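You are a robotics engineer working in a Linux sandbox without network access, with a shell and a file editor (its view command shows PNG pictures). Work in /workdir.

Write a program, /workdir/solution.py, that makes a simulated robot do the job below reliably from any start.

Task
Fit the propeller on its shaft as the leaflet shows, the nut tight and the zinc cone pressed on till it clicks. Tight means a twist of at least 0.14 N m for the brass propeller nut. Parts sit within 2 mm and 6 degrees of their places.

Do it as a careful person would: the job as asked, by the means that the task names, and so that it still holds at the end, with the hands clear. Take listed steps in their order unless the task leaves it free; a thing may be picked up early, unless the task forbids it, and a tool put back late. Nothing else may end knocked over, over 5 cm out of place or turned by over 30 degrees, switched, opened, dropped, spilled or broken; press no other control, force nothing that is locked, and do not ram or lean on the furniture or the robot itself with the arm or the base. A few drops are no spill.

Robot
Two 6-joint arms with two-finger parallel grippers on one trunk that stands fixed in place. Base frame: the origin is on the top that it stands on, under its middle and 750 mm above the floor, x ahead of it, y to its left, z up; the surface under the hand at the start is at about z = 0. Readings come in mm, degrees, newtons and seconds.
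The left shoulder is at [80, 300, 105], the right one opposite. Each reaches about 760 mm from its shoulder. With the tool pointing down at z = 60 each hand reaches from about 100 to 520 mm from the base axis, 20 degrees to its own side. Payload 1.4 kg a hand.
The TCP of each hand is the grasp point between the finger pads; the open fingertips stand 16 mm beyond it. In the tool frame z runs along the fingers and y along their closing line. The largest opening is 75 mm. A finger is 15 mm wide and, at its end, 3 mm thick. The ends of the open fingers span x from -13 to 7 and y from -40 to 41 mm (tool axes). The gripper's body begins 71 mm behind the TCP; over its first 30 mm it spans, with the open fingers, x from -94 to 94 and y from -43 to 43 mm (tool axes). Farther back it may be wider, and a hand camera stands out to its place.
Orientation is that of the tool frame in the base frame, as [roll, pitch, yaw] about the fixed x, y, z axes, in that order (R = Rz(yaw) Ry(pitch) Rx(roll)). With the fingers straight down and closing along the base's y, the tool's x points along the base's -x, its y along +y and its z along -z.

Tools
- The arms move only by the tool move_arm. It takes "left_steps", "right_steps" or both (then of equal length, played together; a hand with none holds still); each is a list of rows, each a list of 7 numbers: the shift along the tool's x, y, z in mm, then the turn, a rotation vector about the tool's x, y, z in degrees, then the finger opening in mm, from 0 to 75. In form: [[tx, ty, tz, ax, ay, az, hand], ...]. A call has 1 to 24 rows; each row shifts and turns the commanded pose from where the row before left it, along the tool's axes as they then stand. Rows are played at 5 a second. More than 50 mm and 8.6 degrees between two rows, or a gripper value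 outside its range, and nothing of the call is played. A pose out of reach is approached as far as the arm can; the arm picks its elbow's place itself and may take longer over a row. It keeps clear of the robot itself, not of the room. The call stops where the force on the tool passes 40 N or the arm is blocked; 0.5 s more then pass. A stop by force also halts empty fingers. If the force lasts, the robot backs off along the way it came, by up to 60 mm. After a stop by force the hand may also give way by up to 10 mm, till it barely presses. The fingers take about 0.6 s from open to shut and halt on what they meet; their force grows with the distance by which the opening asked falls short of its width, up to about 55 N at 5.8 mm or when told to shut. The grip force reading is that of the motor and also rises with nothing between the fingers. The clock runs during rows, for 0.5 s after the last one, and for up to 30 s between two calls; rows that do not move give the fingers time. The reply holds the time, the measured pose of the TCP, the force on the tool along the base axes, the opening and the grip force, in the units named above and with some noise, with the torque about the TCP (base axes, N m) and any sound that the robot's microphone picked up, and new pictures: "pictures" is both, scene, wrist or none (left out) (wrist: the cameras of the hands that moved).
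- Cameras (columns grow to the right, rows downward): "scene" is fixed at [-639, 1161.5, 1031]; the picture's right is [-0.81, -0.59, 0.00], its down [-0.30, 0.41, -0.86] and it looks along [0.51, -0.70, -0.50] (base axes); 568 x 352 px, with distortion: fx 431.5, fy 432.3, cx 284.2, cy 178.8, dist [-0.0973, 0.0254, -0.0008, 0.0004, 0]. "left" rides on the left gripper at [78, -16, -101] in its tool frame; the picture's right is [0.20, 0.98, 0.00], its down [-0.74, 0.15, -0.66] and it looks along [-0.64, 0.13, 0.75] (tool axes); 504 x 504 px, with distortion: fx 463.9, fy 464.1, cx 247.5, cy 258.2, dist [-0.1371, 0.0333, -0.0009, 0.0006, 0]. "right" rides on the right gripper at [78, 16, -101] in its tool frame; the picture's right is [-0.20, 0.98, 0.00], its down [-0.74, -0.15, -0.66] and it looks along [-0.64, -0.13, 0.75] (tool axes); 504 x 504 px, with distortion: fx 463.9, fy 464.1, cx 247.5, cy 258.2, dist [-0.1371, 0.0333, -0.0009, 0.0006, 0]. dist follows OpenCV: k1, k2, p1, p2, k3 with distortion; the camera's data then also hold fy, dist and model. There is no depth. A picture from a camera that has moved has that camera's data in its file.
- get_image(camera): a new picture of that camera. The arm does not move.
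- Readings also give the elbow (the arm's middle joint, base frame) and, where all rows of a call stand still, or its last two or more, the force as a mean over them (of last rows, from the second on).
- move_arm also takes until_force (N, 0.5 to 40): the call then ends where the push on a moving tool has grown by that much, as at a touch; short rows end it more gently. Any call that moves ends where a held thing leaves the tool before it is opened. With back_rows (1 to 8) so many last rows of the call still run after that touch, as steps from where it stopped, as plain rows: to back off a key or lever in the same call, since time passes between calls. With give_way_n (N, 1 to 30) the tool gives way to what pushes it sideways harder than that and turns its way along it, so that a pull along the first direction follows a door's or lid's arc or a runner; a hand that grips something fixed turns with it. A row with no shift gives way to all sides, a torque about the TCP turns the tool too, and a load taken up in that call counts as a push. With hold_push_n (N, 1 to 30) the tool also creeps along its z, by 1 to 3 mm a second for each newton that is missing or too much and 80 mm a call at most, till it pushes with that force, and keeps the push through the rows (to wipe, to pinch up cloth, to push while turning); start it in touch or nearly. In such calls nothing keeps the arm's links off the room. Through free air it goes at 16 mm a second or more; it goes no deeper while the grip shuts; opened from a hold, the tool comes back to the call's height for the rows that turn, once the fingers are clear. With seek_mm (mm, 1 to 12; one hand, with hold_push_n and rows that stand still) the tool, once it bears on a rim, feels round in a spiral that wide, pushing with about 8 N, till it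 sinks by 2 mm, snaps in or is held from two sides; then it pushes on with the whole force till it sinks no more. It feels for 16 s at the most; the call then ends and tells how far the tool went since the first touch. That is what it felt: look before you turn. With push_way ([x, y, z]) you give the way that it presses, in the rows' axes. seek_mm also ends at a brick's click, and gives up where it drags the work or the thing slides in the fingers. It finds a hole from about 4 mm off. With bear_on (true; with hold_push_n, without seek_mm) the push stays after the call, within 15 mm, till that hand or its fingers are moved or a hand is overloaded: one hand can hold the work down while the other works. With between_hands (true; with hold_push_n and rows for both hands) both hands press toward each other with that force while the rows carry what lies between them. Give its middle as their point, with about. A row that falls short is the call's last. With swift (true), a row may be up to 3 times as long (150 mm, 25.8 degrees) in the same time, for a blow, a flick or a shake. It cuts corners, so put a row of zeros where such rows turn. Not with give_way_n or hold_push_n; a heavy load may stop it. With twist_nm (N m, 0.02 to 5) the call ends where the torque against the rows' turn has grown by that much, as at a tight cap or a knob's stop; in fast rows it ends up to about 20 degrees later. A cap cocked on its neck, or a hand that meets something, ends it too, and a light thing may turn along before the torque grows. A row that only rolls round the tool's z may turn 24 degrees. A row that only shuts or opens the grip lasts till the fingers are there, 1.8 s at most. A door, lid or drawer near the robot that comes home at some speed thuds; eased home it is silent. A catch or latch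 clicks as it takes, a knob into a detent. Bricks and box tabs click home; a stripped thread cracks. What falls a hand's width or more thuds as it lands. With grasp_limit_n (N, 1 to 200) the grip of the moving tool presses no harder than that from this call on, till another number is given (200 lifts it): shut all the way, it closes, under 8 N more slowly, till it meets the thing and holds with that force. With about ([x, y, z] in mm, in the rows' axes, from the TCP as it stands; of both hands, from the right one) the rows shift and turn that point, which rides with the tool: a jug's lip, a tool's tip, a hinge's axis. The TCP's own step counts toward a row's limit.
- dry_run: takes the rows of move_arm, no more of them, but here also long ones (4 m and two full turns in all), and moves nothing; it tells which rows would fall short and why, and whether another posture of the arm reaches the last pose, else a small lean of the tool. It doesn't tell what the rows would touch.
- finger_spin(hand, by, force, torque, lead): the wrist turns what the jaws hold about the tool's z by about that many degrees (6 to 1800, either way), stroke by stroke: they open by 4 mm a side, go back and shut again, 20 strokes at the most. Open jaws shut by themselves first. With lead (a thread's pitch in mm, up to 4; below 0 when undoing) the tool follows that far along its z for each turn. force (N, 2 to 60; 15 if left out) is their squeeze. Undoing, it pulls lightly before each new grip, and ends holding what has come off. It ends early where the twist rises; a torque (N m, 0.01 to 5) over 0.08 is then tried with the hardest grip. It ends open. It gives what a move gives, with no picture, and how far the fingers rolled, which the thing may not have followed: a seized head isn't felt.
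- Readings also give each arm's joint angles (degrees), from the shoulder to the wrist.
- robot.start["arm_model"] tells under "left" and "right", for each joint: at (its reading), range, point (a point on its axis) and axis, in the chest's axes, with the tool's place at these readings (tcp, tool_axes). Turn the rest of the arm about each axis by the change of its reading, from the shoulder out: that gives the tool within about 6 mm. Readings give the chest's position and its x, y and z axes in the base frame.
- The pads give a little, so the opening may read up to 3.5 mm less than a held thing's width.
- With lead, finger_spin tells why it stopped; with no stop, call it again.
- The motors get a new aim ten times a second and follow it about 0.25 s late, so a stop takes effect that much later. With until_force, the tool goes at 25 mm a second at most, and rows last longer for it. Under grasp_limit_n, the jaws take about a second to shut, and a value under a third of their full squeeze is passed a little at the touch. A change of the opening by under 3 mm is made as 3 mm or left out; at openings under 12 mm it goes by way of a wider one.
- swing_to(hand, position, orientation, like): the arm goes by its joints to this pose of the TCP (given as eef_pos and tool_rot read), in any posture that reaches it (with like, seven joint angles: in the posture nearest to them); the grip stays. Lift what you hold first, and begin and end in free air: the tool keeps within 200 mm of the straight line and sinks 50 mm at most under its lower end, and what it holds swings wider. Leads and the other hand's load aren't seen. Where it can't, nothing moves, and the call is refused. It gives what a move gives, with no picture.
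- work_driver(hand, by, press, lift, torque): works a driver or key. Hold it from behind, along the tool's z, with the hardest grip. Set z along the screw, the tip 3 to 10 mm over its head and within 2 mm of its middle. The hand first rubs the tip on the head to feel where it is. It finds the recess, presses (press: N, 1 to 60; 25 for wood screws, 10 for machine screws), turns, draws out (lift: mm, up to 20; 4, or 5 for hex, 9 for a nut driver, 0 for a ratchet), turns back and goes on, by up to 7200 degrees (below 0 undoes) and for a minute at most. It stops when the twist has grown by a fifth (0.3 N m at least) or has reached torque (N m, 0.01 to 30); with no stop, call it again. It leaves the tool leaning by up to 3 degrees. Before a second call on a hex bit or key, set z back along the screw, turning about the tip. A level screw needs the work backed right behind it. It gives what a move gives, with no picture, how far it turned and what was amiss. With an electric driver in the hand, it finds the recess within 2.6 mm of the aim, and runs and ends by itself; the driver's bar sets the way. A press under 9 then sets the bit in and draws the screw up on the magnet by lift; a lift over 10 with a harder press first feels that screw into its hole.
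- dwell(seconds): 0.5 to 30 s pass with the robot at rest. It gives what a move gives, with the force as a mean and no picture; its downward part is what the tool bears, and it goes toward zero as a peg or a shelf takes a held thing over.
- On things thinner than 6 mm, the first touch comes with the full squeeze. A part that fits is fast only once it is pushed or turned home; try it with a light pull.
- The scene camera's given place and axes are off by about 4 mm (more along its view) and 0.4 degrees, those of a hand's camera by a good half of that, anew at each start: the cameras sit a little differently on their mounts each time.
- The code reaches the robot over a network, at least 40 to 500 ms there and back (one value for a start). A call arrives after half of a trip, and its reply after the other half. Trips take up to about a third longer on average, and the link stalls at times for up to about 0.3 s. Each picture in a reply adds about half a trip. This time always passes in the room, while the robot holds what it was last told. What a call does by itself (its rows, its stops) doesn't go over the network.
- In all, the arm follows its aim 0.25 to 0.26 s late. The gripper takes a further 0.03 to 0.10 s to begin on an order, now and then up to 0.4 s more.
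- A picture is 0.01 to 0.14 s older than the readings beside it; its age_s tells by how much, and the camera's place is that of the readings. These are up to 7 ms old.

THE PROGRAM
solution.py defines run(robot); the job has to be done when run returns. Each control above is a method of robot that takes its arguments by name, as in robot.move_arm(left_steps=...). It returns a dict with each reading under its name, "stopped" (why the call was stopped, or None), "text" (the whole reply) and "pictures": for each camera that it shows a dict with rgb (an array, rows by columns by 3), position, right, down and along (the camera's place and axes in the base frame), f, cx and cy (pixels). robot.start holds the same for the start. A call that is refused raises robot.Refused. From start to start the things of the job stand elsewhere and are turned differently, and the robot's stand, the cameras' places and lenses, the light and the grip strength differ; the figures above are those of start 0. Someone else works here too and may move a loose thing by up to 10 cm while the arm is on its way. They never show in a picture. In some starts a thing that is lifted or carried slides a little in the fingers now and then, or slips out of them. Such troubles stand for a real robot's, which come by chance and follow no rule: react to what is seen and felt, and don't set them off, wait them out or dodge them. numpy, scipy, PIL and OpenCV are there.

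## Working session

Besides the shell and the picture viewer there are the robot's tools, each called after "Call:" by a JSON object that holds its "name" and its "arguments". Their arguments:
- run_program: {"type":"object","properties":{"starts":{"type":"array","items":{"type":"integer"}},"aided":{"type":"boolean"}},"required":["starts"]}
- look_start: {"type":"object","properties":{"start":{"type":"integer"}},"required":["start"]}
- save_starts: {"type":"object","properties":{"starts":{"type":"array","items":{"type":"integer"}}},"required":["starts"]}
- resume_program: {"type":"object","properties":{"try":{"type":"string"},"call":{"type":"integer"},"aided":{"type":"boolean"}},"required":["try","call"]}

Start 0 reads:
t: 0.0
left_eef_pos: [399.1, 297.2, 121.4]
left_tool_rot: [-179.7, 0.4, -179.8]
left_contact_force: [0.0, -0.4, -0.5]
left_ft_torque: [-0.01, -0.05, -0.03]
left_gripper_width: 75.0
left_grip_force: 0.0
left_joint angles: [0.3, 24.6, 0.0, 75.3, 79.7, 89.7, 0.5]
left_elbow: [190.0, 299.0, 345.1]
right_eef_pos: [397.9, -297.8, 130.9]
right_tool_rot: [179.8, 0.0, 179.6]
right_contact_force: [-1.2, 0.6, -0.4]
right_ft_torque: [-0.03, -0.01, -0.01]
right_gripper_width: 75.0
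right_grip_force: 0.1
right_joint angles: [0.2, 24.8, 0.0, 72.9, 82.3, 89.8, 0.6]
right_elbow: [191.1, -300.2, 345.0]
chest position: [0.0, 0.0, 105.0]
chest axes: [[1.0, 0.0, 0.0], [0.0, 1.0, 0.0], [0.0, 0.0, 1.0]]
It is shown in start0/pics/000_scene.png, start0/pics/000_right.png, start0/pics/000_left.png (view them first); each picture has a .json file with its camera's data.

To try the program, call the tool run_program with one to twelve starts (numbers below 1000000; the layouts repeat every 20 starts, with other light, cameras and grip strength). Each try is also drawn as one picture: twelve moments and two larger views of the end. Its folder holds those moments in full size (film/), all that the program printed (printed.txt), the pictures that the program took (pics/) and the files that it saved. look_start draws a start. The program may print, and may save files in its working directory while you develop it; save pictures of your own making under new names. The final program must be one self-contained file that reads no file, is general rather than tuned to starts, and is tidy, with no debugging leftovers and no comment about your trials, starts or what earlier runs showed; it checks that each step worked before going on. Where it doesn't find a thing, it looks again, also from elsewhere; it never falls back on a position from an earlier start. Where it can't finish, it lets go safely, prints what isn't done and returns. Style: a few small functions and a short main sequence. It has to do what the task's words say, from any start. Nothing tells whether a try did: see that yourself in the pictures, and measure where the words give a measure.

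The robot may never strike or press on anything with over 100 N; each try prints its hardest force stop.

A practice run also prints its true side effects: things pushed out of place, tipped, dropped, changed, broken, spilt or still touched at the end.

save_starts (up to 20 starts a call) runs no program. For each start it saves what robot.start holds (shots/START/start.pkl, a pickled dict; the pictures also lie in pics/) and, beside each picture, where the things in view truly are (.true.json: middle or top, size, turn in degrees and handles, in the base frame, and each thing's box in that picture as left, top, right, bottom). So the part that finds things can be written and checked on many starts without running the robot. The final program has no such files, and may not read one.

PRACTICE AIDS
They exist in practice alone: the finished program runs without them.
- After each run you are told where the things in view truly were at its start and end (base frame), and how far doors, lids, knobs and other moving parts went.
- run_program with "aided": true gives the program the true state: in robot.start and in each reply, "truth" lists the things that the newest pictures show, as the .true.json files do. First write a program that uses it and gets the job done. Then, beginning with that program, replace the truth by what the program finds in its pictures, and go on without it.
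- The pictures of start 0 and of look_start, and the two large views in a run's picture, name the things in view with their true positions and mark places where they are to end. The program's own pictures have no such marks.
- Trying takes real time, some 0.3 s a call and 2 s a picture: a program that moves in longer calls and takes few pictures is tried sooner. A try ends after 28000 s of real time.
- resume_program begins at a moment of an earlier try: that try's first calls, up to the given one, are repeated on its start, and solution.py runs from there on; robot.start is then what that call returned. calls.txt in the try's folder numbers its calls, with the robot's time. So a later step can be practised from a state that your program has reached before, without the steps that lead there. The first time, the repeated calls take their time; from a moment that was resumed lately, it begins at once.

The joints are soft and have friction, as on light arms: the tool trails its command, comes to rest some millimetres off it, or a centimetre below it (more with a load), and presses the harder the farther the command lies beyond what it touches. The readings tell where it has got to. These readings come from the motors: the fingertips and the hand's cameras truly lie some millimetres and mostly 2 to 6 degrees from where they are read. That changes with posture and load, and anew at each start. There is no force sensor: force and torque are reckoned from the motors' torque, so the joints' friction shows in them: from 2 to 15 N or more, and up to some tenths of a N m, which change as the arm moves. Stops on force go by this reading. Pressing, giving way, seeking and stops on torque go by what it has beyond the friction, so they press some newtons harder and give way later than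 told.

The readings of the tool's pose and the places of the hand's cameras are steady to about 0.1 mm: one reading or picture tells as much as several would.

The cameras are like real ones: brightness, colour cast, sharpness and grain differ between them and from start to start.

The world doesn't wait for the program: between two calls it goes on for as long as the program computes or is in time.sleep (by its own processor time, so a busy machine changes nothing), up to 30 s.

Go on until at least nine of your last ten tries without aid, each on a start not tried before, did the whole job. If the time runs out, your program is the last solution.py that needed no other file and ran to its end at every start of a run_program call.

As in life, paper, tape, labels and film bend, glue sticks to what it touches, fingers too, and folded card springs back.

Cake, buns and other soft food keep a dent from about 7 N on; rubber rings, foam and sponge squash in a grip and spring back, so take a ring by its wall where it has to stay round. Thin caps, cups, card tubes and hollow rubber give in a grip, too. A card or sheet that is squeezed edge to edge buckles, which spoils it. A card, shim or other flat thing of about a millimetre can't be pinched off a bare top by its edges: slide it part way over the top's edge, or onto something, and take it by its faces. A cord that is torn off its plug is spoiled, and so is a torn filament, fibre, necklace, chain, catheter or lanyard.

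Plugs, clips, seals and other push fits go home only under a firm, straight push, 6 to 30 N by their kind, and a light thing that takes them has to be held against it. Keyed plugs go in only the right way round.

```bash
cd /workdir; ls -laR . | head -50; cat start0/pics/*.json; nproc; free -g; python3 -c "import cv2,scipy,numpy;print(cv2.__version__,scipy.__version__,numpy.__version__)"
```

```text
.:
total 16
drwxr-xr-x  4 agent agent 4096 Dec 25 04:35 .
drwxr-xr-x 22 root  root  4096 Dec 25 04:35 ..
drwxr-xr-x  2 agent agent 4096 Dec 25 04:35 pics
drwxr-xr-x  3 agent agent 4096 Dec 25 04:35 start0

./pics:
total 8
drwxr-xr-x 2 agent agent 4096 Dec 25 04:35 .
drwxr-xr-x 4 agent agent 4096 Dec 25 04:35 ..

./start0:
total 12
drwxr-xr-x 3 agent agent 4096 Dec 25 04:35 .
drwxr-xr-x 4 agent agent 4096 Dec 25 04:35 ..
drwxr-xr-x 2 agent agent 4096 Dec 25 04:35 pics

./start0/pics:
total 888
drwxr-xr-x 2 agent agent   4096 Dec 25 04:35 .
drwxr-xr-x 3 agent agent   4096 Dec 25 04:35 ..
-rw-r--r-- 1 agent agent    273 Jan  1  1970 000_left.json
-rw-r--r-- 1 agent agent 284607 Jan  1  1970 000_left.png
-rw-r--r-- 1 agent agent    275 Jan  1  1970 000_right.json
-rw-r--r-- 1 agent agent 301306 Jan  1  1970 000_right.png
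-rw-r--r-- 1 agent agent    277 Jan  1  1970 000_scene.json
-rw-r--r-- 1 agent agent 296190 Jan  1  1970 000_scene.png
{"position": [320.0, 280.7, 221.6], "right": [-0.205, 0.9788, -0.0055], "down": [0.7337, 0.1573, 0.661], "along": [0.6479, 0.1315, -0.7503], "f": 463.9, "cx": 247.5, "cy": 258.2, "fy": 464.1, "dist": [-0.1371, 0.0333, -0.0009, 0.0006, 0], "model": "radial", "age_s": 0.026}{"position": [319.6, -281.1, 230.6], "right": [0.2111, 0.9774, 0.0042], "down": [0.7367, -0.162, 0.6566], "along": [0.6425, -0.1355, -0.7542], "f": 463.9, "cx": 247.5, "cy": 258.2, "fy": 464.1, "dist": [-0.1371, 0.0333, -0.0009, 0.0006, 0], "model": "radial", "age_s": 0.037}{"position": [-639.0, 1161.5, 1031.0], "right": [-0.8091, -0.5877, 0.0], "down": [-0.2959, 0.4074, -0.864], "along": [0.5077, -0.6991, -0.5035], "f": 431.5, "cx": 284.2, "cy": 178.8, "fy": 432.3, "dist": [-0.0973, 0.0254, -0.0008, 0.0004, 0], "model": "radial", "age_s": 0.044}2
               total        used        free      shared  buff/cache   available
Mem:               3           0           3           0           0           3
Swap:              0           0           0
4.12.0 1.16.1 2.3.5
```

View /workdir/start0/pics/000_scene.png

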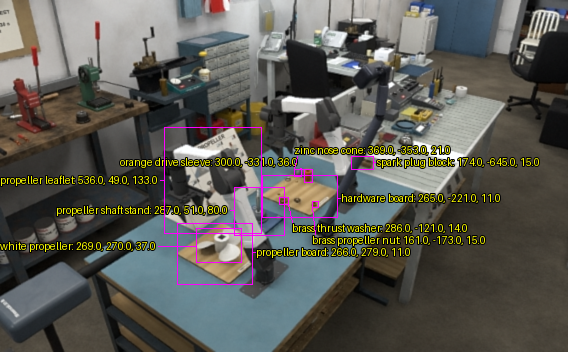

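View /workdir/start0/pics/000_right.png

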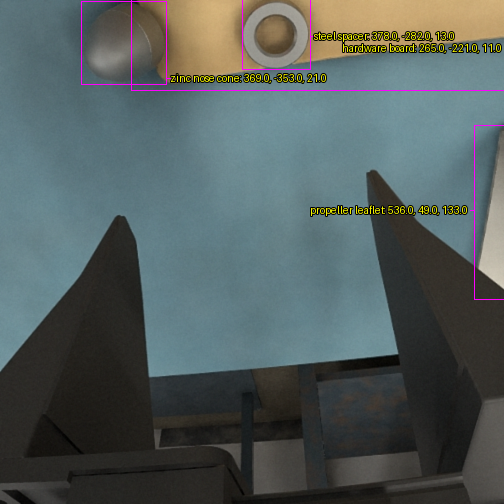

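View /workdir/start0/pics/000_left.png

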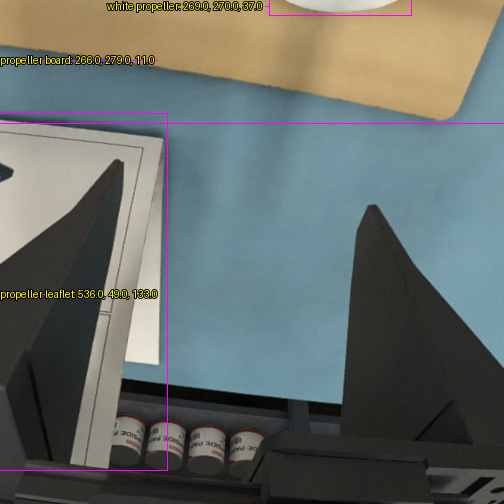

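Call:
{"name": "save_starts", "arguments": {"starts": [0,1,2,3,4,5,6,7,8,9,10,11,12,13,14,15,16,17,18,19]}}

```text
shots/0: start.pkl, pics/000_scene.true.json, pics/000_right.true.json, pics/000_left.true.json
shots/1: start.pkl, pics/000_scene.true.json, pics/000_right.true.json, pics/000_left.true.json
shots/2: start.pkl, pics/000_scene.true.json, pics/000_right.true.json, pics/000_left.true.json
shots/3: start.pkl, pics/000_scene.true.json, pics/000_right.true.json, pics/000_left.true.json
shots/4: start.pkl, pics/000_scene.true.json, pics/000_right.true.json, pics/000_left.true.json
shots/5: start.pkl, pics/000_scene.true.json, pics/000_right.true.json, pics/000_left.true.json
shots/6: start.pkl, pics/000_scene.true.json, pics/000_right.true.json, pics/000_left.true.json
shots/7: start.pkl, pics/000_scene.true.json, pics/000_right.true.json, pics/000_left.true.json
shots/8: start.pkl, pics/000_scene.true.json, pics/000_right.true.json, pics/000_left.true.json
shots/9: start.pkl, pics/000_scene.true.json, pics/000_right.true.json, pics/000_left.true.json
shots/10: start.pkl, pics/000_scene.true.json, pics/000_right.true.json, pics/000_left.true.json
shots/11: start.pkl, pics/000_scene.true.json, pics/000_right.true.json, pics/000_left.true.json
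shots/12: start.pkl, pics/000_scene.true.json, pics/000_right.true.json, pics/000_left.true.json
shots/13: start.pkl, pics/000_scene.true.json, pics/000_right.true.json, pics/000_left.true.json
shots/14: start.pkl, pics/000_scene.true.json, pics/000_right.true.json, pics/000_left.true.json
shots/15: start.pkl, pics/000_scene.true.json, pics/000_right.true.json, pics/000_left.true.json
shots/16: start.pkl, pics/000_scene.true.json, pics/000_right.true.json, pics/000_left.true.json
shots/17: start.pkl, pics/000_scene.true.json, pics/000_right.true.json, pics/000_left.true.json
shots/18: start.pkl, pics/000_scene.true.json, pics/000_right.true.json, pics/000_left.true.json
shots/19: start.pkl, pics/000_scene.true.json, pics/000_right.true.json, pics/000_left.true.json
```

Call:
{"name": "look_start", "arguments": {"start": 1}}

```text
t: 0.0
left_eef_pos: [398.3, 297.1, 134.3]
left_tool_rot: [-179.6, 0.3, -179.8]
left_contact_force: [0.2, -0.1, 0.0]
left_ft_torque: [0.0, -0.01, -0.01]
left_gripper_width: 75.0
left_grip_force: 0.0
left_joint angles: [0.2, 24.8, 0.0, 72.1, 82.8, 89.6, 0.4]
left_elbow: [190.9, 299.1, 345.2]
right_eef_pos: [396.9, -298.3, 131.5]
right_tool_rot: [179.8, -0.3, -179.5]
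right_contact_force: [0.0, 0.0, -0.6]
right_ft_torque: [-0.03, -0.01, 0.0]
right_gripper_width: 75.0
right_grip_force: 0.1
right_joint angles: [0.2, 24.9, 0.0, 72.7, 82.6, 89.8, -0.3]
right_elbow: [191.0, -299.9, 343.9]
chest position: [-0.2, -0.0, 105.1]
chest axes: [[1.0, 0.0, 0.0], [0.0, 1.0, 0.0], [0.0, 0.0, 1.0]]
pictures: runs/002_start1/pics/000_scene.png, runs/002_start1/pics/000_right.png, runs/002_start1/pics/000_left.png
```

```bash
cd /workdir; cat shots/0/pics/000_scene.true.json; echo; cat shots/0/pics/000_right.true.json; echo; python3 -c "
import pickle
d=pickle.load(open('shots/0/start.pkl','rb'))
for k,v in d.items():
    if k=='pictures':
        for c,p in v.items(): print(c,{a:(b if a!='rgb' else b.shape) for a,b in p.items()})
    else: print(k,':',v)
"
```

```text
{"time_s": 0.0, "things": [{"name": "propeller shaft stand", "centre": [287.0, 51.0, 80.0], "size": [160.0, 140.0, 160.0], "yaw": -179.0, "tilt": 0, "foot_top_z": [0.0, 160.0], "box": [234, 187, 284, 235]}, {"name": "brass thrust washer", "centre": [286.0, -121.0, 14.0], "size": [38.0, 38.0, 9.0], "yaw": 174.0, "tilt": 0, "foot_top_z": [9.0, 18.0], "box": [279, 197, 288, 204]}, {"name": "white propeller", "centre": [269.0, 270.0, 37.0], "size": [170.0, 175.0, 56.0], "yaw": -90.0, "tilt": 0, "foot_top_z": [9.0, 65.0], "box": [196, 228, 241, 262]}, {"name": "orange drive sleeve", "centre": [300.0, -331.0, 36.0], "size": [40.0, 40.0, 53.0], "yaw": 62.0, "tilt": 0, "foot_top_z": [9.0, 62.0], "box": [304, 169, 312, 182]}, {"name": "steel spacer", "centre": [378.0, -282.0, 13.0], "size": [30.0, 30.0, 8.0], "yaw": -134.0, "tilt": 0, "foot_top_z": [9.0, 17.0]}, {"name": "brass propeller nut", "centre": [161.0, -173.0, 15.0], "size": [29.0, 25.0, 12.0], "yaw": -61.0, "tilt": 0, "foot_top_z": [9.0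, 21.0], "box": [312, 201, 318, 207]}, {"name": "zinc nose cone", "centre": [369.0, -353.0, 21.0], "size": [32.0, 32.0, 32.0], "yaw": 72.0, "tilt": 25, "foot_top_z": [-2.0, 44.0], "box": [294, 169, 301, 176]}, {"name": "propeller board", "centre": [266.0, 279.0, 11.0], "size": [240.0, 260.0, 21.0], "yaw": -90.0, "tilt": 0, "foot_top_z": [0.0, 21.0], "box": [177, 223, 252, 284]}, {"name": "hardware board", "centre": [265.0, -221.0, 11.0], "size": [240.0, 260.0, 22.0], "yaw": -90.0, "tilt": 0, "foot_top_z": [0.0, 22.0], "box": [262, 175, 337, 217]}, {"name": "propeller leaflet", "centre": [536.0, 49.0, 133.0], "size": [420.0, 193.0, 265.0], "yaw": -88.0, "tilt": 0, "foot_top_z": [0.0, 265.0], "box": [164, 127, 261, 233]}, {"name": "spark plug block", "centre": [174.0, -645.0, 15.0], "size": [108.0, 36.0, 30.0], "yaw": -180.0, "tilt": 0, "foot_top_z": [0.0, 30.0], "box": [351, 156, 373, 169]}]}
{"time_s": 0.0, "things": [{"name": "propeller shaft stand", "centre": [287.0, 51.0, 80.0], "size": [160.0, 140.0, 160.0], "yaw": -179.0, "tilt": 0, "foot_top_z": [0.0, 160.0]}, {"name": "brass thrust washer", "centre": [286.0, -121.0, 14.0], "size": [38.0, 38.0, 9.0], "yaw": 174.0, "tilt": 0, "foot_top_z": [9.0, 18.0]}, {"name": "white propeller", "centre": [269.0, 270.0, 37.0], "size": [170.0, 175.0, 56.0], "yaw": -90.0, "tilt": 0, "foot_top_z": [9.0, 65.0]}, {"name": "orange drive sleeve", "centre": [300.0, -331.0, 36.0], "size": [40.0, 40.0, 53.0], "yaw": 62.0, "tilt": 0, "foot_top_z": [9.0, 62.0]}, {"name": "steel spacer", "centre": [378.0, -282.0, 13.0], "size": [30.0, 30.0, 8.0], "yaw": -134.0, "tilt": 0, "foot_top_z": [9.0, 17.0], "box": [242, -2, 310, 69]}, {"name": "brass propeller nut", "centre": [161.0, -173.0, 15.0], "size": [29.0, 25.0, 12.0], "yaw": -61.0, "tilt": 0, "foot_top_z":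 [9.0, 21.0]}, {"name": "zinc nose cone", "centre": [369.0, -353.0, 21.0], "size": [32.0, 32.0, 32.0], "yaw": 72.0, "tilt": 25, "foot_top_z": [-2.0, 44.0], "box": [81, 1, 166, 84]}, {"name": "propeller board", "centre": [266.0, 279.0, 11.0], "size": [240.0, 260.0, 21.0], "yaw": -90.0, "tilt": 0, "foot_top_z": [0.0, 21.0]}, {"name": "hardware board", "centre": [265.0, -221.0, 11.0], "size": [240.0, 260.0, 22.0], "yaw": -90.0, "tilt": 0, "foot_top_z": [0.0, 22.0], "box": [131, -9, 512, 90]}, {"name": "propeller leaflet", "centre": [536.0, 49.0, 133.0], "size": [420.0, 193.0, 265.0], "yaw": -88.0, "tilt": 0, "foot_top_z": [0.0, 265.0], "box": [474, 125, 516, 299]}, {"name": "spark plug block", "centre": [174.0, -645.0, 15.0], "size": [108.0, 36.0, 30.0], "yaw": -180.0, "tilt": 0, "foot_top_z": [0.0, 30.0]}]}
stopped : None
text : t: 0.0
left_eef_pos: [399.1, 297.2, 121.4]
left_tool_rot: [-179.7, 0.4, -179.8]
left_contact_force: [0.0, -0.4, -0.5]
left_ft_torque: [-0.01, -0.05, -0.03]
left_gripper_width: 75.0
left_grip_force: 0.0
left_joint angles: [0.3, 24.6, 0.0, 75.3, 79.7, 89.7, 0.5]
left_elbow: [190.0, 299.0, 345.1]
right_eef_pos: [397.9, -297.8, 130.9]
right_tool_rot: [179.8, 0.0, 179.6]
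right_contact_force: [-1.2, 0.6, -0.4]
right_ft_torque: [-0.03, -0.01, -0.01]
right_gripper_width: 75.0
right_grip_force: 0.1
right_joint angles: [0.2, 24.8, 0.0, 72.9, 82.3, 89.8, 0.6]
right_elbow: [191.1, -300.2, 345.0]
chest position: [0.0, 0.0, 105.0]
chest axes: [[1.0, 0.0, 0.0], [0.0, 1.0, 0.0], [0.0, 0.0, 1.0]]
t : 0.0
left_eef_pos : [399.1, 297.2, 121.4]
left_tool_rot : [-179.7, 0.4, -179.8]
left_contact_force : [0.0, -0.4, -0.5]
left_ft_torque : [-0.01, -0.05, -0.03]
left_gripper_width : 75.0
left_grip_force : 0.0
left_joint angles : [0.3, 24.6, 0.0, 75.3, 79.7, 89.7, 0.5]
left_elbow : [190.0, 299.0, 345.1]
right_eef_pos : [397.9, -297.8, 130.9]
right_tool_rot : [179.8, 0.0, 179.6]
right_contact_force : [-1.2, 0.6, -0.4]
right_ft_torque : [-0.03, -0.01, -0.01]
right_gripper_width : 75.0
right_grip_force : 0.1
right_joint angles : [0.2, 24.8, 0.0, 72.9, 82.3, 89.8, 0.6]
right_elbow : [191.1, -300.2, 345.0]
chest position : [0.0, 0.0, 105.0]
chest axes : [[1.0, 0.0, 0.0], [0.0, 1.0, 0.0], [0.0, 0.0, 1.0]]
scene {'position': array([-639. , 1161.5, 1031. ]), 'right': array([-0.8091, -0.5877,  0.    ]), 'down': array([-0.2959,  0.4074, -0.864 ]), 'along': array([ 0.5077, -0.6991, -0.5035]), 'f': 431.5, 'cx': 284.2, 'cy': 178.8, 'fy': 432.3, 'dist': array([-0.0973,  0.0254, -0.0008,  0.0004,  0.    ]), 'model': 'radial', 'age_s': 0.044, 'rgb': (352, 568, 3)}
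right {'position': array([ 319.6, -281.1,  230.6]), 'right': array([0.2111, 0.9774, 0.0042]), 'down': array([ 0.7367, -0.162 ,  0.6566]), 'along': array([ 0.6425, -0.1355, -0.7542]), 'f': 463.9, 'cx': 247.5, 'cy': 258.2, 'fy': 464.1, 'dist': array([-0.1371,  0.0333, -0.0009,  0.0006,  0.    ]), 'model': 'radial', 'age_s': 0.037, 'rgb': (504, 504, 3)}
left {'position': array([320. , 280.7, 221.6]), 'right': array([-0.205 ,  0.9788, -0.0055]), 'down': array([0.7337, 0.1573, 0.661 ]), 'along': array([ 0.6479,  0.1315, -0.7503]), 'f': 463.9, 'cx': 247.5, 'cy': 258.2, 'fy': 464.1, 'dist': array([-0.1371,  0.0333, -0.0009,  0.0006,  0.    ]), 'model': 'radial', 'age_s': 0.026, 'rgb': (504, 504, 3)}
arm_model : {'left': {'at': [0.25, 24.64, 0.0, 75.27, 79.71, 89.71, 0.45], 'range': [[-148.0, 173.0], [-88.0, 118.0], [0.0, 0.0], [2.0, 175.0], [-88.0, 88.0], [2.0, 178.0], [-118.0, 118.0]], 'point': [[60.0, 300.0, -40.9], [80.0, 299.9, 0.0], [80.0, 299.9, 0.0], [190.1, 299.4, 240.0], [441.7, 298.3, 256.9], [481.7, 298.2, 183.2], [442.4, 298.2, 147.6]], 'axis': [[0.0, 0.0, -1.0], [0.0044, 1.0, 0.0], [0.0, 0.0, 0.0], [0.0044, 1.0, 0.0], [0.0044, 1.0, 0.0], [1.0, -0.0044, 0.0066], [-0.0066, 0.005, 1.0]], 'slides': [False, False, False, False, False, False, False], 'tcp': [399.3, 297.3, 16.4], 'tool_axes': [[-1.0, -0.0035, -0.0066], [-0.0035, 1.0, -0.005], [0.0066, -0.005, -1.0]]}, 'right': {'at': [0.18, 24.84, 0.0, 72.87, 82.25, 89.81, 0.59], 'range': [[-148.0, 173.0], [-88.0, 118.0], [0.0, 0.0], [2.0, 175.0], [-88.0, 88.0], [2.0, 178.0], [-118.0, 118.0]], 'point': [[60.0, -300.0, -40.9], [80.0, -299.9, 0.0], [80.0, -299.9, 0.0], [190.9, -299.6, 239.6], [441.7, -298.8, 266.2], [481.3, -298.7, 192.2], [441.8, -298.7, 156.9]], 'axis': [[0.0, 0.0, 1.0], [-0.0031, 1.0, 0.0], [0.0, 0.0, 0.0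], [-0.0031, 1.0, 0.0], [-0.0031, 1.0, 0.0], [-1.0, -0.0031, -0.0007], [0.0007, 0.0034, -1.0]], 'slides': [False, False, False, False, False, False, False], 'tcp': [397.9, -297.9, 25.9], 'tool_axes': [[-1.0, 0.0072, -0.0006], [0.0072, 1.0, 0.0034], [0.0007, 0.0034, -1.0]]}}
```

```bash
cd /workdir; python3 -c "
from PIL import Image
ims=[Image.open(f'shots/{i}/pics/000_scene.png') for i in range(20)]
print([i.size for i in ims])
for k in range(2):
  W=Image.new('RGB',(568*3,352*4))
  for j,i in enumerate(ims[k*12:k*12+12]): W.paste(i,((j%3)*568,(j//3)*352))
  W.save(f'pics/scenes{k}.png')
"
```

```text
[(568, 352), (568, 352), (568, 352), (568, 352), (568, 352), (568, 352), (568, 352), (568, 352), (568, 352), (568, 352), (568, 352), (568, 352), (568, 352), (568, 352), (568, 352), (568, 352), (568, 352), (568, 352), (568, 352), (568, 352)]
```

View /workdir/pics/scenes0.png

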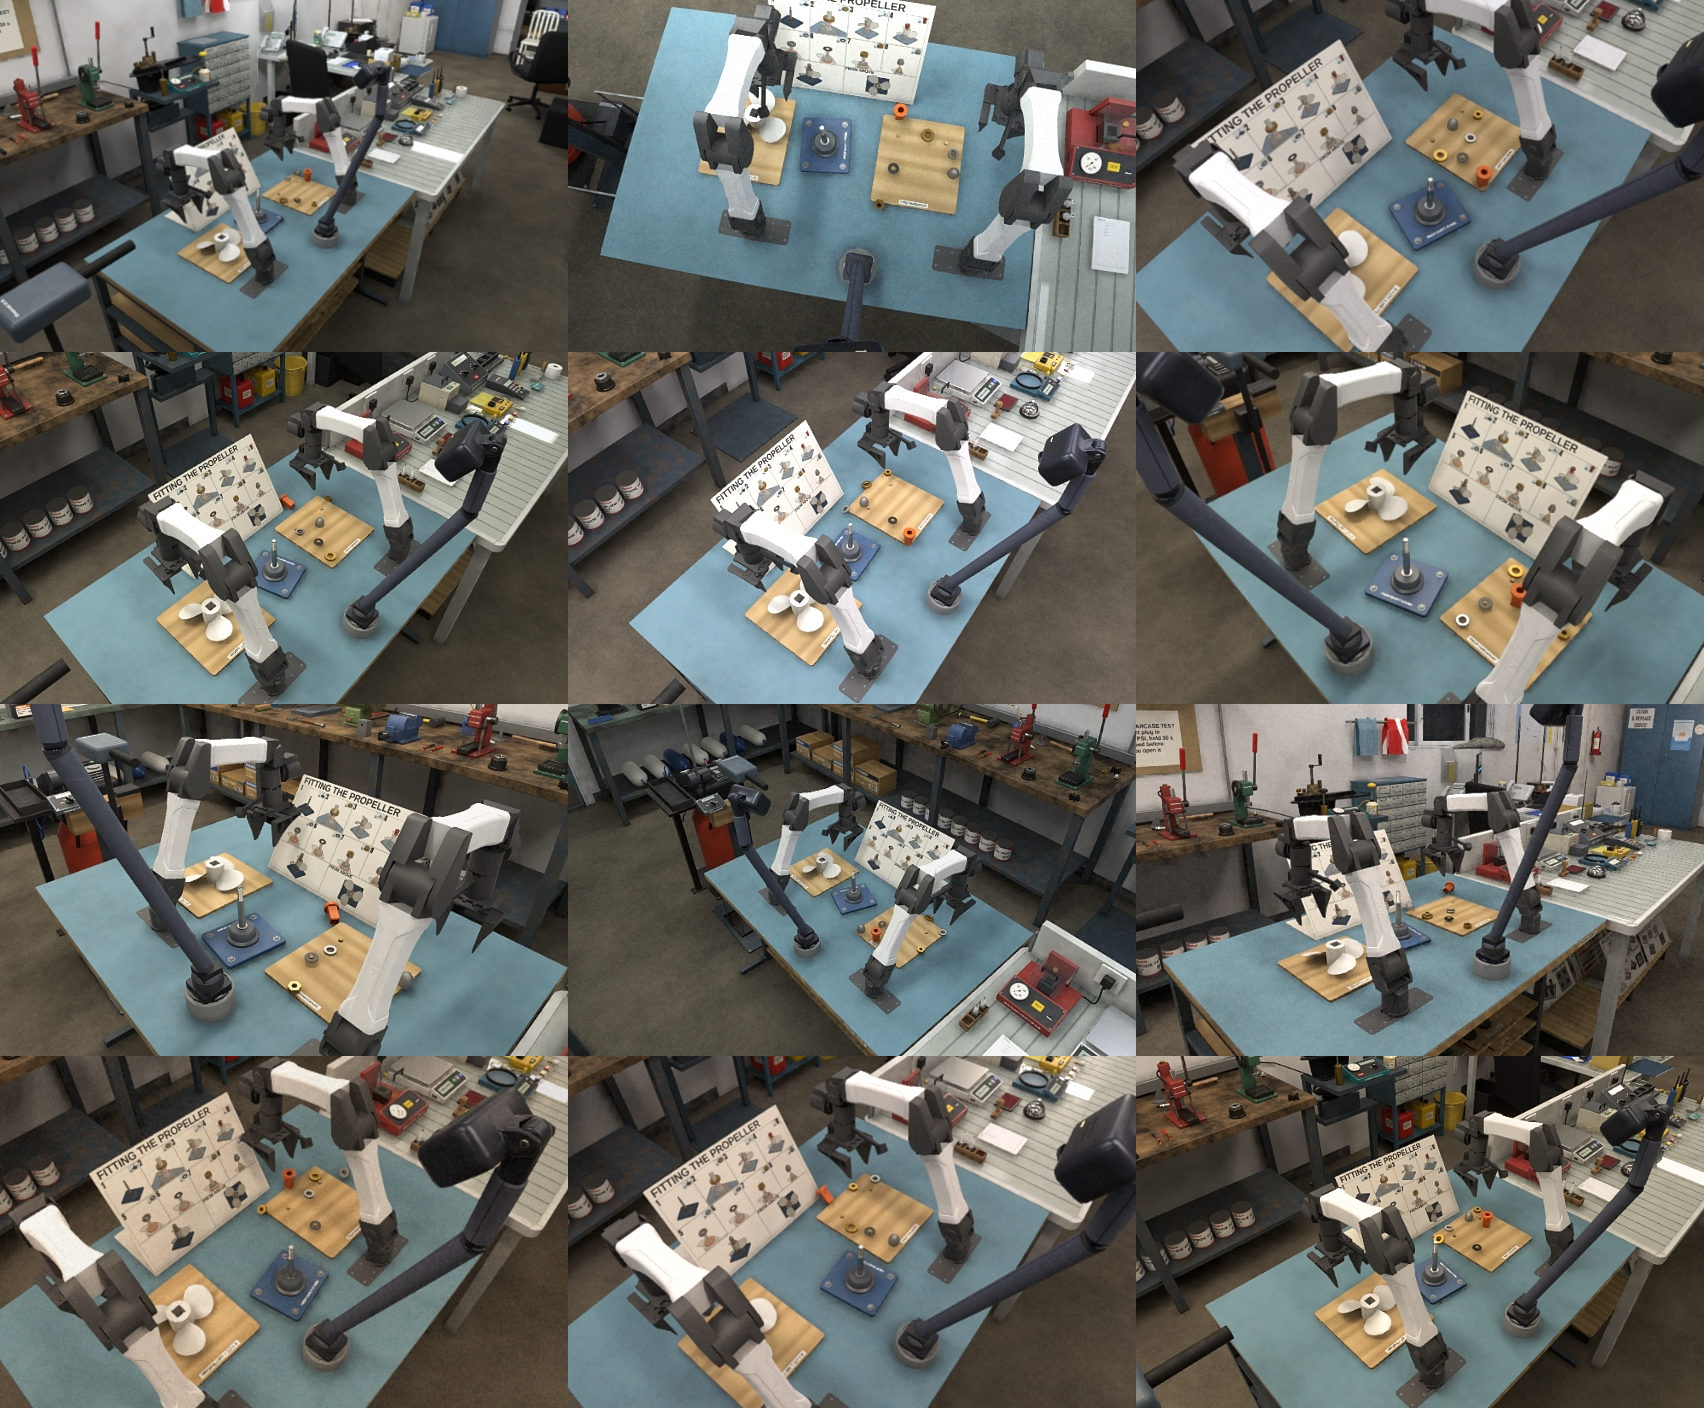

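```bash
cd /workdir; python3 -c "
import json,collections
D=collections.defaultdict(list)
for i in range(20):
    seen={}
    for c in ['scene','left','right']:
        for t in json.load(open(f'shots/{i}/pics/000_{c}.true.json'))['things']:
            seen[t['name']]=t
    for n,t in seen.items(): D[n].append((i,t))
for n,L in D.items():
    print(n)
    for i,t in L: print('  ',i,t['centre'],t['size'],t['yaw'],t['tilt'],t['foot_top_z'],{k:v for k,v in t.items() if k not in ('name','centre','size','yaw','tilt','foot_top_z','box')})
" | sed 's/\.0//g'
```

```text
propeller shaft stand
   0 [287, 51, 80] [160, 140, 160] -179 0 [0, 160] {}
   1 [323, 145, 80] [160, 140, 160] 7 0 [0, 160] {}
   2 [203, -18, 80] [160, 140, 160] -112 0 [0, 160] {}
   3 [305, 35, 80] [160, 140, 160] 16 0 [0, 160] {}
   4 [323, 34, 80] [160, 140, 160] 95 0 [0, 160] {}
   5 [211, 52, 80] [160, 140, 160] -69 0 [0, 160] {}
   6 [168, 109, 80] [160, 140, 160] 173 0 [0, 160] {}
   7 [303, 86, 80] [160, 140, 160] 161 0 [0, 160] {}
   8 [319, 45, 80] [160, 140, 160] -10 0 [0, 160] {}
   9 [173, -76, 80] [160, 140, 160] -79 0 [0, 160] {}
   10 [211, -61, 80] [160, 140, 160] 7 0 [0, 160] {}
   11 [294, 51, 80] [160, 140, 160] -8 0 [0, 160] {}
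   12 [172, 58, 80] [160, 140, 160] 101 0 [0, 160] {}
   13 [256, 79, 80] [160, 140, 160] 27 0 [0, 160] {}
   14 [300, -37, 80] [160, 140, 160] -83 0 [0, 160] {}
   15 [178, 13, 80] [160, 140, 160] 5 0 [0, 160] {}
   16 [303, 79, 80] [160, 140, 160] 111 0 [0, 160] {}
   17 [168, -78, 80] [160, 140, 160] -91 0 [0, 160] {}
   18 [313, 27, 80] [160, 140, 160] 25 0 [0, 160] {}
   19 [195, -51, 80] [160, 140, 160] -168 0 [0, 160] {}
brass thrust washer
   0 [286, -121, 14] [38, 38, 9] 174 0 [9, 18] {}
   1 [399, -139, 14] [38, 38, 9] 118 0 [9, 18] {}
   2 [284, -173, 14] [38, 38, 9] 11 0 [9, 18] {}
   3 [219, -136, 14] [38, 38, 9] -154 0 [9, 18] {}
   4 [454, -242, 10] [38, 38, 9] 166 20 [-1, 22] {}
   5 [422, -108, 14] [38, 38, 9] 165 0 [9, 18] {}
   7 [452, -199, 11] [38, 38, 9] -143 21 [-3, 25] {}
   8 [358, -126, 14] [38, 38, 9] -143 0 [9, 18] {}
   9 [365, -406, 14] [38, 38, 9] -141 0 [9, 18] {}
   10 [336, -188, 14] [38, 38, 9] -177 0 [9, 18] {}
   11 [412, -94, 12] [38, 38, 9] 80 25 [-1, 26] {}
   12 [377, -83, 14] [38, 38, 9] -147 0 [9, 18] {}
   13 [433, -131, 14] [38, 38, 9] 150 0 [9, 18] {}
   14 [349, -188, 14] [38, 38, 9] 5 0 [9, 18] {}
   15 [386, -114, 14] [38, 38, 9] -117 0 [9, 18] {}
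   16 [437, -228, 14] [38, 38, 9] 12 0 [9, 18] {}
   17 [398, -358, 13] [38, 38, 9] 89 27 [0, 25] {}
   18 [451, -241, 11] [38, 38, 9] 34 22 [-3, 25] {}
   19 [292, -237, 14] [38, 38, 9] -75 0 [9, 18] {}
white propeller
   0 [269, 270, 37] [170, 175, 56] -90 0 [9, 65] {}
   1 [375, 345, 37] [170, 175, 56] -8 0 [9, 65] {}
   2 [270, 219, 37] [170, 175, 56] -90 0 [9, 65] {}
   3 [319, 266, 37] [170, 175, 56] -90 0 [9, 65] {}
   4 [319, 266, 37] [170, 175, 56] -90 0 [9, 65] {}
   5 [330, 303, 37] [170, 175, 56] -90 0 [9, 65] {}
   6 [269, 366, 37] [170, 175, 56] -90 0 [9, 65] {}
   7 [319, 316, 37] [170, 175, 56] -90 0 [9, 65] {}
   8 [319, 266, 37] [170, 175, 56] -90 0 [9, 65] {}
   9 [280, 164, 37] [170, 175, 56] -91 0 [9, 65] {}
   10 [319, 216, 37] [170, 175, 56] -90 0 [9, 65] {}
   11 [318, 273, 37] [170, 175, 56] -89 0 [9, 65] {}
   12 [340, 273, 37] [170, 175, 56] -180 0 [9, 65] {}
   13 [319, 316, 37] [170, 175, 56] -90 0 [9, 65] {}
   14 [319, 216, 37] [170, 175, 56] -90 0 [9, 65] {}
   15 [269, 266, 37] [170, 175, 56] -90 0 [9, 65] {}
   16 [380, 318, 37] [170, 175, 56] -90 0 [9, 65] {}
   17 [269, 166, 37] [170, 175, 56] -90 0 [9, 65] {}
   18 [374, 293, 37] [170, 175, 56] -95 0 [9, 65] {}
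   19 [321, 234, 37] [170, 175, 56] -3 0 [9, 65] {}
orange drive sleeve
   0 [300, -331, 36] [40, 40, 53] 62 0 [9, 62] {}
   1 [443, -49, 36] [40, 40, 53] -78 0 [9, 62] {}
   2 [150, -169, 36] [40, 40, 53] 59 0 [9, 62] {}
   3 [496, -231, 16] [40, 40, 53] -88 79 [-9, 41] {}
   4 [198, -115, 36] [40, 40, 53] -140 0 [9, 62] {}
   5 [351, -166, 36] [40, 40, 53] 16 0 [9, 62] {}
   6 [394, 24, 16] [40, 40, 53] 54 79 [-9, 41] {}
   7 [214, -143, 36] [40, 40, 53] -121 0 [9, 62] {}
   8 [482, -380, 18] [40, 40, 53] -163 86 [-12, 48] {}
   9 [399, -326, 36] [40, 40, 53] 104 0 [9, 62] {}
   10 [467, -229, 25] [40, 40, 53] 162 54 [-9, 59] {}
   11 [346, -271, 36] [40, 40, 53] 113 0 [9, 62] {}
   12 [365, -146, 36] [40, 40, 53] -171 0 [9, 62] {}
   13 [434, -20, 16] [40, 40, 53] 95 79 [-9, 41] {}
   14 [503, -396, 16] [40, 40, 53] 159 79 [-9, 41] {}
   15 [156, -185, 36] [40, 40, 53] 61 0 [9, 62] {}
   16 [348, -335, 16] [40, 40, 53] -89 79 [-9, 41] {}
   17 [269, -415, 36] [40, 40, 53] 63 0 [9, 62] {}
   18 [326, -243, 36] [40, 40, 53] -53 0 [9, 62] {}
   19 [146, -214, 36] [40, 40, 53] -92 0 [9, 62] {}
steel spacer
   0 [378, -282, 13] [30, 30, 8] -134 0 [9, 17] {}
   1 [356, -218, 13] [30, 30, 8] -125 0 [9, 17] {}
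   2 [254, -271, 13] [30, 30, 8] 158 0 [9, 17] {}
   3 [364, -152, 13] [30, 30, 8] -158 0 [9, 17] {}
   4 [446, -104, 10] [30, 30, 8] 180 24 [-3, 22] {}
   5 [226, -112, 13] [30, 30, 8] -166 0 [9, 17] {}
   6 [287, -65, 13] [30, 30, 8] -4 0 [9, 17] {}
   7 [430, -288, 13] [30, 30, 8] 0 0 [9, 17] {}
   8 [331, -218, 13] [30, 30, 8] -164 0 [9, 17] {}
   9 [332, -338, 13] [30, 30, 8] 23 0 [9, 17] {}
   10 [399, -388, 13] [30, 30, 8] 25 0 [9, 17] {}
   11 [428, -162, 13] [30, 30, 8] -29 0 [9, 17] {}
   12 [284, -299, 11] [30, 30, 8] -36 32 [-3, 26] {}
   13 [424, -294, 13] [30, 30, 8] 107 0 [9, 17] {}
   14 [442, -155, 10] [30, 30, 8] -52 28 [-2, 23] {}
   15 [373, -239, 13] [30, 30, 8] 131 0 [9, 17] {}
   16 [437, -285, 13] [30, 30, 8] 43 0 [9, 17] {}
   17 [386, -169, 4] [30, 30, 8] -27 0 [0, 8] {}
   18 [332, -168, 13] [30, 30, 8] -84 0 [9, 17] {}
   19 [383, -225, 13] [30, 30, 8] -24 0 [9, 17] {}
brass propeller nut
   0 [161, -173, 15] [29, 25, 12] -61 0 [9, 21] {}
   1 [179, -31, 12] [29, 25, 12] -90 35 [0, 24] {}
   2 [283, -353, 15] [29, 25, 12] -128 0 [9, 21] {}
   3 [402, -355, 11] [29, 25, 12] 87 24 [0, 23] {}
   4 [424, -335, 15] [29, 25, 12] 106 0 [9, 21] {}
   5 [358, -289, 15] [29, 25, 12] -12 0 [9, 21] {}
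   6 [145, -94, 15] [29, 25, 12] 81 0 [9, 21] {}
   7 [301, -292, 15] [29, 25, 12] 10 0 [9, 21] {}
   8 [208, -158, 15] [29, 25, 12] 120 0 [9, 21] {}
   9 [390, -204, 13] [29, 25, 12] -41 36 [-3, 29] {}
   10 [429, -315, 15] [29, 25, 12] 130 0 [9, 21] {}
   11 [424, -316, 15] [29, 25, 12] 53 0 [9, 21] {}
   12 [169, -137, 15] [29, 25, 12] -100 0 [9, 21] {}
   13 [176, -125, 11] [29, 25, 12] -137 27 [-2, 25] {}
   14 [451, -290, 12] [29, 25, 12] 147 34 [-3, 28] {}
   15 [297, -327, 15] [29, 25, 12] -106 0 [9, 21] {}
   16 [452, -75, 12] [29, 25, 12] 154 30 [-2, 26] {}
   17 [266, -337, 15] [29, 25, 12] -105 0 [9, 21] {}
   18 [295, -339, 15] [29, 25, 12] -104 0 [9, 21] {}
   19 [298, -378, 15] [29, 25, 12] 2 0 [9, 21] {}
zinc nose cone
   0 [369, -353, 21] [32, 32, 32] 72 25 [-2, 44] {}
   1 [299, -224, 25] [32, 32, 32] -43 0 [9, 41] {}
   2 [319, -278, 25] [32, 32, 32] -48 0 [9, 41] {}
   3 [339, -227, 25] [32, 32, 32] 172 0 [9, 41] {}
   4 [410, -163, 25] [32, 32, 32] -93 0 [9, 41] {}
   5 [417, -284, 25] [32, 32, 32] 10 0 [9, 41] {}
   6 [329, -243, 25] [32, 32, 32] 98 0 [9, 41] {}
   7 [205, -70, 25] [32, 32, 32] 128 0 [9, 41] {}
   8 [456, -136, 21] [32, 32, 32] -122 27 [-3, 46] {}
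   9 [309, -485, 14] [32, 32, 32] -61 122 [-10, 39] {}
   10 [214, -221, 25] [32, 32, 32] 93 0 [9, 41] {}
   11 [416, -256, 25] [32, 32, 32] -99 0 [9, 41] {}
   12 [390, -288, 25] [32, 32, 32] 90 0 [9, 41] {}
   13 [299, -306, 21] [32, 32, 32] -170 26 [-1, 44] {}
   14 [301, -391, 25] [32, 32, 32] 149 0 [9, 41] {}
   15 [296, -260, 25] [32, 32, 32] 82 0 [9, 41] {}
   16 [328, -248, 25] [32, 32, 32] -170 0 [9, 41] {}
   17 [151, -266, 25] [32, 32, 32] -168 0 [9, 41] {}
   18 [237, -202, 25] [32, 32, 32] 174 0 [9, 41] {}
   19 [374, -304, 25] [32, 32, 32] -55 0 [9, 41] {}
propeller board
   0 [266, 279, 11] [240, 260, 21] -90 0 [0, 21] {}
   1 [315, 375, 11] [240, 260, 21] -90 0 [0, 21] {}
   2 [266, 228, 11] [240, 260, 21] -90 0 [0, 21] {}
   3 [315, 275, 11] [240, 260, 21] -90 0 [0, 21] {}
   4 [315, 275, 11] [240, 260, 21] -90 0 [0, 21] {}
   5 [327, 312, 11] [240, 260, 21] -90 0 [0, 21] {}
   6 [265, 375, 11] [240, 260, 21] -90 0 [0, 21] {}
   7 [315, 325, 11] [240, 260, 21] -90 0 [0, 21] {}
   8 [315, 275, 11] [240, 260, 21] -90 0 [0, 21] {}
   9 [276, 173, 11] [240, 260, 21] -91 0 [0, 21] {}
   10 [315, 225, 11] [240, 260, 21] -90 0 [0, 21] {}
   11 [314, 281, 11] [240, 260, 21] -89 0 [0, 21] {}
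   12 [265, 325, 11] [240, 260, 21] -90 0 [0, 21] {}
   13 [315, 325, 11] [240, 260, 21] -90 0 [0, 21] {}
   14 [315, 225, 11] [240, 260, 21] -90 0 [0, 21] {}
   15 [265, 275, 11] [240, 260, 21] -90 0 [0, 21] {}
   16 [315, 325, 11] [240, 260, 21] -90 0 [0, 21] {}
   17 [265, 175, 11] [240, 260, 21] -90 0 [0, 21] {}
   18 [315, 275, 11] [240, 260, 21] -90 0 [0, 21] {}
   19 [265, 175, 11] [240, 260, 21] -90 0 [0, 21] {}
hardware board
   0 [265, -221, 11] [240, 260, 22] -90 0 [0, 22] {}
   1 [315, -125, 11] [240, 260, 22] -90 0 [0, 22] {}
   2 [262, -272, 11] [240, 260, 22] -90 0 [0, 22] {}
   3 [315, -225, 11] [240, 260, 22] -90 0 [0, 22] {}
   4 [315, -225, 11] [240, 260, 22] -90 0 [0, 22] {}
   5 [326, -188, 11] [240, 260, 22] -90 0 [0, 22] {}
   6 [265, -125, 11] [240, 260, 22] -90 0 [0, 22] {}
   7 [315, -175, 11] [240, 260, 22] -90 0 [0, 22] {}
   8 [315, -225, 11] [240, 260, 22] -90 0 [0, 22] {}
   9 [271, -327, 11] [240, 260, 22] -91 0 [0, 22] {}
   10 [315, -275, 11] [240, 260, 22] -90 0 [0, 22] {}
   11 [319, -219, 11] [240, 260, 22] -89 0 [0, 22] {}
   12 [265, -175, 11] [240, 260, 22] -90 0 [0, 22] {}
   13 [315, -175, 11] [240, 260, 22] -90 0 [0, 22] {}
   14 [315, -275, 11] [240, 260, 22] -90 0 [0, 22] {}
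   15 [265, -225, 11] [240, 260, 22] -90 0 [0, 22] {}
   16 [315, -175, 11] [240, 260, 22] -90 0 [0, 22] {}
   17 [265, -325, 11] [240, 260, 22] -90 0 [0, 22] {}
   18 [315, -225, 11] [240, 260, 22] -90 0 [0, 22] {}
   19 [265, -325, 11] [240, 260, 22] -90 0 [0, 22] {}
propeller leaflet
   0 [536, 49, 133] [420, 193, 265] -88 0 [0, 265] {}
   1 [585, 125, 133] [420, 193, 265] -90 0 [0, 265] {}
   2 [533, 62, 133] [420, 193, 265] -92 0 [0, 265] {}
   3 [576, 12, 133] [420, 193, 265] -89 0 [0, 265] {}
   4 [588, 50, 133] [420, 193, 265] -89 0 [0, 265] {}
   5 [590, 60, 133] [420, 193, 265] -89 0 [0, 265] {}
   6 [535, 125, 133] [420, 193, 265] -90 0 [0, 265] {}
   7 [582, 77, 133] [420, 193, 265] -88 0 [0, 265] {}
   8 [585, 25, 133] [420, 193, 265] -90 0 [0, 265] {}
   9 [535, -75, 133] [420, 193, 265] -90 0 [0, 265] {}
   10 [585, -25, 133] [420, 193, 265] -90 0 [0, 265] {}
   11 [579, -67, 133] [420, 193, 265] -92 0 [0, 265] {}
   12 [535, 89, 133] [420, 193, 265] -90 0 [0, 265] {}
   13 [583, 107, 133] [420, 193, 265] -89 0 [0, 265] {}
   14 [589, -28, 133] [420, 193, 265] -90 0 [0, 265] {}
   15 [531, -6, 133] [420, 193, 265] -89 0 [0, 265] {}
   16 [587, 102, 133] [420, 193, 265] -89 0 [0, 265] {}
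   17 [535, -75, 133] [420, 193, 265] -90 0 [0, 265] {}
   18 [585, 25, 133] [420, 193, 265] -90 0 [0, 265] {}
   19 [535, -75, 133] [420, 193, 265] -90 0 [0, 265] {}
spark plug block
   0 [174, -645, 15] [108, 36, 30] -180 0 [0, 30] {}
   1 [224, -545, 15] [108, 36, 30] -180 0 [0, 30] {}
   3 [224, -645, 15] [108, 36, 30] -180 0 [0, 30] {}
   4 [224, -645, 15] [108, 36, 30] -180 0 [0, 30] {}
   7 [224, -595, 15] [108, 36, 30] -180 0 [0, 30] {}
   8 [224, -645, 15] [108, 36, 30] -180 0 [0, 30] {}
   11 [224, -645, 15] [108, 36, 30] -180 0 [0, 30] {}
   14 [224, -695, 15] [108, 36, 30] -180 0 [0, 30] {}
   15 [174, -645, 15] [108, 36, 30] -180 0 [0, 30] {}
   18 [224, -645, 15] [108, 36, 30] -180 0 [0, 30] {}
dark lock washer
   1 [285, -55, 18] [32, 32, 2] -90 0 [17, 20] {}
   2 [232, -202, 18] [32, 32, 2] -90 0 [17, 20] {}
   3 [285, -155, 18] [32, 32, 2] -90 0 [17, 20] {}
   4 [285, -155, 18] [32, 32, 2] -90 0 [17, 20] {}
   5 [296, -118, 18] [32, 32, 2] -90 0 [17, 20] {}
   6 [235, -55, 18] [32, 32, 2] -90 0 [17, 20] {}
   7 [285, -105, 18] [32, 32, 2] -90 0 [17, 20] {}
   8 [285, -155, 18] [32, 32, 2] -90 0 [17, 20] {}
   9 [242, -257, 18] [32, 32, 2] -91 0 [17, 20] {}
   10 [285, -205, 18] [32, 32, 2] -90 0 [17, 20] {}
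   11 [289, -149, 18] [32, 32, 2] -89 0 [17, 20] {}
   12 [235, -105, 18] [32, 32, 2] -90 0 [17, 20] {}
   13 [285, -105, 18] [32, 32, 2] -90 0 [17, 20] {}
   14 [285, -205, 18] [32, 32, 2] -90 0 [17, 20] {}
   15 [235, -155, 18] [32, 32, 2] -90 0 [17, 20] {}
   16 [285, -105, 18] [32, 32, 2] -90 0 [17, 20] {}
   17 [235, -255, 18] [32, 32, 2] -90 0 [17, 20] {}
   18 [285, -155, 18] [32, 32, 2] -90 0 [17, 20] {}
   19 [235, -255, 18] [32, 32, 2] -90 0 [17, 20] {}
used spark plug
   1 [224, -545, 45] [24, 21, 81] -180 0 [4, 85] {}
   3 [224, -645, 45] [24, 21, 81] -180 0 [4, 85] {}
   4 [224, -645, 45] [24, 21, 81] -180 0 [4, 85] {}
   7 [224, -595, 45] [24, 21, 81] -180 0 [4, 85] {}
   8 [224, -645, 45] [24, 21, 81] -180 0 [4, 85] {}
   10 [224, -695, 45] [24, 21, 81] -180 0 [4, 85] {}
   11 [224, -645, 45] [24, 21, 81] -180 0 [4, 85] {}
   12 [210, -595, 45] [24, 21, 81] -180 0 [4, 85] {}
   14 [224, -695, 45] [24, 21, 81] -180 0 [4, 85] {}
   15 [174, -645, 45] [24, 21, 81] -180 0 [4, 85] {}
   18 [224, -645, 45] [24, 21, 81] -180 0 [4, 85] {}
plug tester hoodTraceback (most recent call last):
  File "<string>", line 12, in <module>
    for i,t in L: print('  ',i,t['centre'],t['size'],t['yaw'],t['tilt'],t['foot_top_z'],{k:v for k,v in t.items() if k not in ('name','centre','size','yaw','tilt','foot_top_z','box')})
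                                           ~^^^^^^^^
KeyError: 'size'
```

```bash
mkdir -p /workdir/dev; cd /workdir; cat > dev/lib0.py <<'EOF'
import numpy as np, pickle, cv2
from scipy.spatial.transform import Rotation as Rot
def Rm(rpy): return Rot.from_euler('xyz', rpy, degrees=True).as_matrix()
def rpy(R): return Rot.from_matrix(R).as_euler('xyz', degrees=True)
DOWN = np.diag([-1.,1,-1])
def tool(yaw=0, pitch=0, roll=0):
    # pitch>0: fingers point forward (away from base)
    return Rot.from_euler('z',yaw,degrees=True).as_matrix()@Rot.from_euler('y',-pitch,degrees=True).as_matrix()@DOWN@Rot.from_euler('z',roll,degrees=True).as_matrix()
class Arm:
    def __init__(s, robot, side):
        s.r=robot; s.side=side; s.last=robot.start
        s.p=np.array(s.last[side+'_eef_pos'],float); s.R=Rm(s.last[side+'_tool_rot']); s.w=75
    def pos(s): return np.array(s.last[s.side+'_eef_pos'],float)
    def rot(s): return Rm(s.last[s.side+'_tool_rot'])
    def go(s,p,R=None,w=None,step=40,ang=8,hold=0,**kw):
        R=s.R if R is None else R; w=s.w if w is None else w; p=np.array(p,float)
        rv=Rot.from_matrix(s.R.T@R).as_rotvec(degrees=True)
        n=int(max(1,np.ceil(np.linalg.norm(p-s.p)/step),np.ceil(np.linalg.norm(rv)/ang)))
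        rows=[];Rc=s.R; d=(p-s.p)/n
        for i in range(n):
            rows.append([*map(float,Rc.T@d),*map(float,rv/n),float(w)])
            Rc=Rc@Rot.from_rotvec(rv/n,degrees=True).as_matrix()
        rows+=[[0,0,0,0,0,0,float(w)]]*hold
        pics=kw.pop('pictures',None)
        while rows:
            k=dict(kw)
            if len(rows)<=24 and pics: k['pictures']=pics
            s.last=s.r.move_arm(**{s.side+'_steps':rows[:24]},**k); rows=rows[24:]
            if s.last['stopped']: print('STOP',s.last['stopped']); break
        s.p=p;s.R=R;s.w=w
        print(s.side,'t',s.last['t'],'cmd',p.round(1),'err',(s.pos()-p).round(1),'rot',Rot.from_matrix(s.rot()@R.T).as_rotvec(degrees=True).round(1),'F',s.last[s.side+'_contact_force'],'J',s.last[s.side+'_joint angles'])
        return s.last
EOF
cat dev/lib0.py > solution.py; cat >> solution.py <<'EOF'
def run(robot):
    L=Arm(robot,'left'); R=Arm(robot,'right')
    print([m for m in dir(robot) if not m.startswith('_')])
    R.go([300,-250,260]); 
    r=R.go([330,-120,260],tool(35,20),hold=2,pictures='wrist'); print(r['text'])
    R.go([390,-30,230],tool(25,20),hold=2,pictures='wrist')
    R.go([400,-30,170],tool(10,25),hold=2,pictures='wrist')
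    R.go([300,-200,220],tool(0,-20),hold=2,pictures='wrist')
    R.go([240,-230,160],tool(0,-35),hold=2,pictures='wrist')
    L.go([300,250,260])
    L.go([400,140,220],tool(-10,20),hold=2,pictures='wrist')
    L.go([400,140,160],tool(-10,20),hold=2,pictures='wrist')
    L.go([250,150,230],tool(-50,-10),hold=2,pictures='wrist')
    L.go([240,280,160],tool(0,-30),hold=2,pictures='both')
EOF
```

```text
(no output)
```

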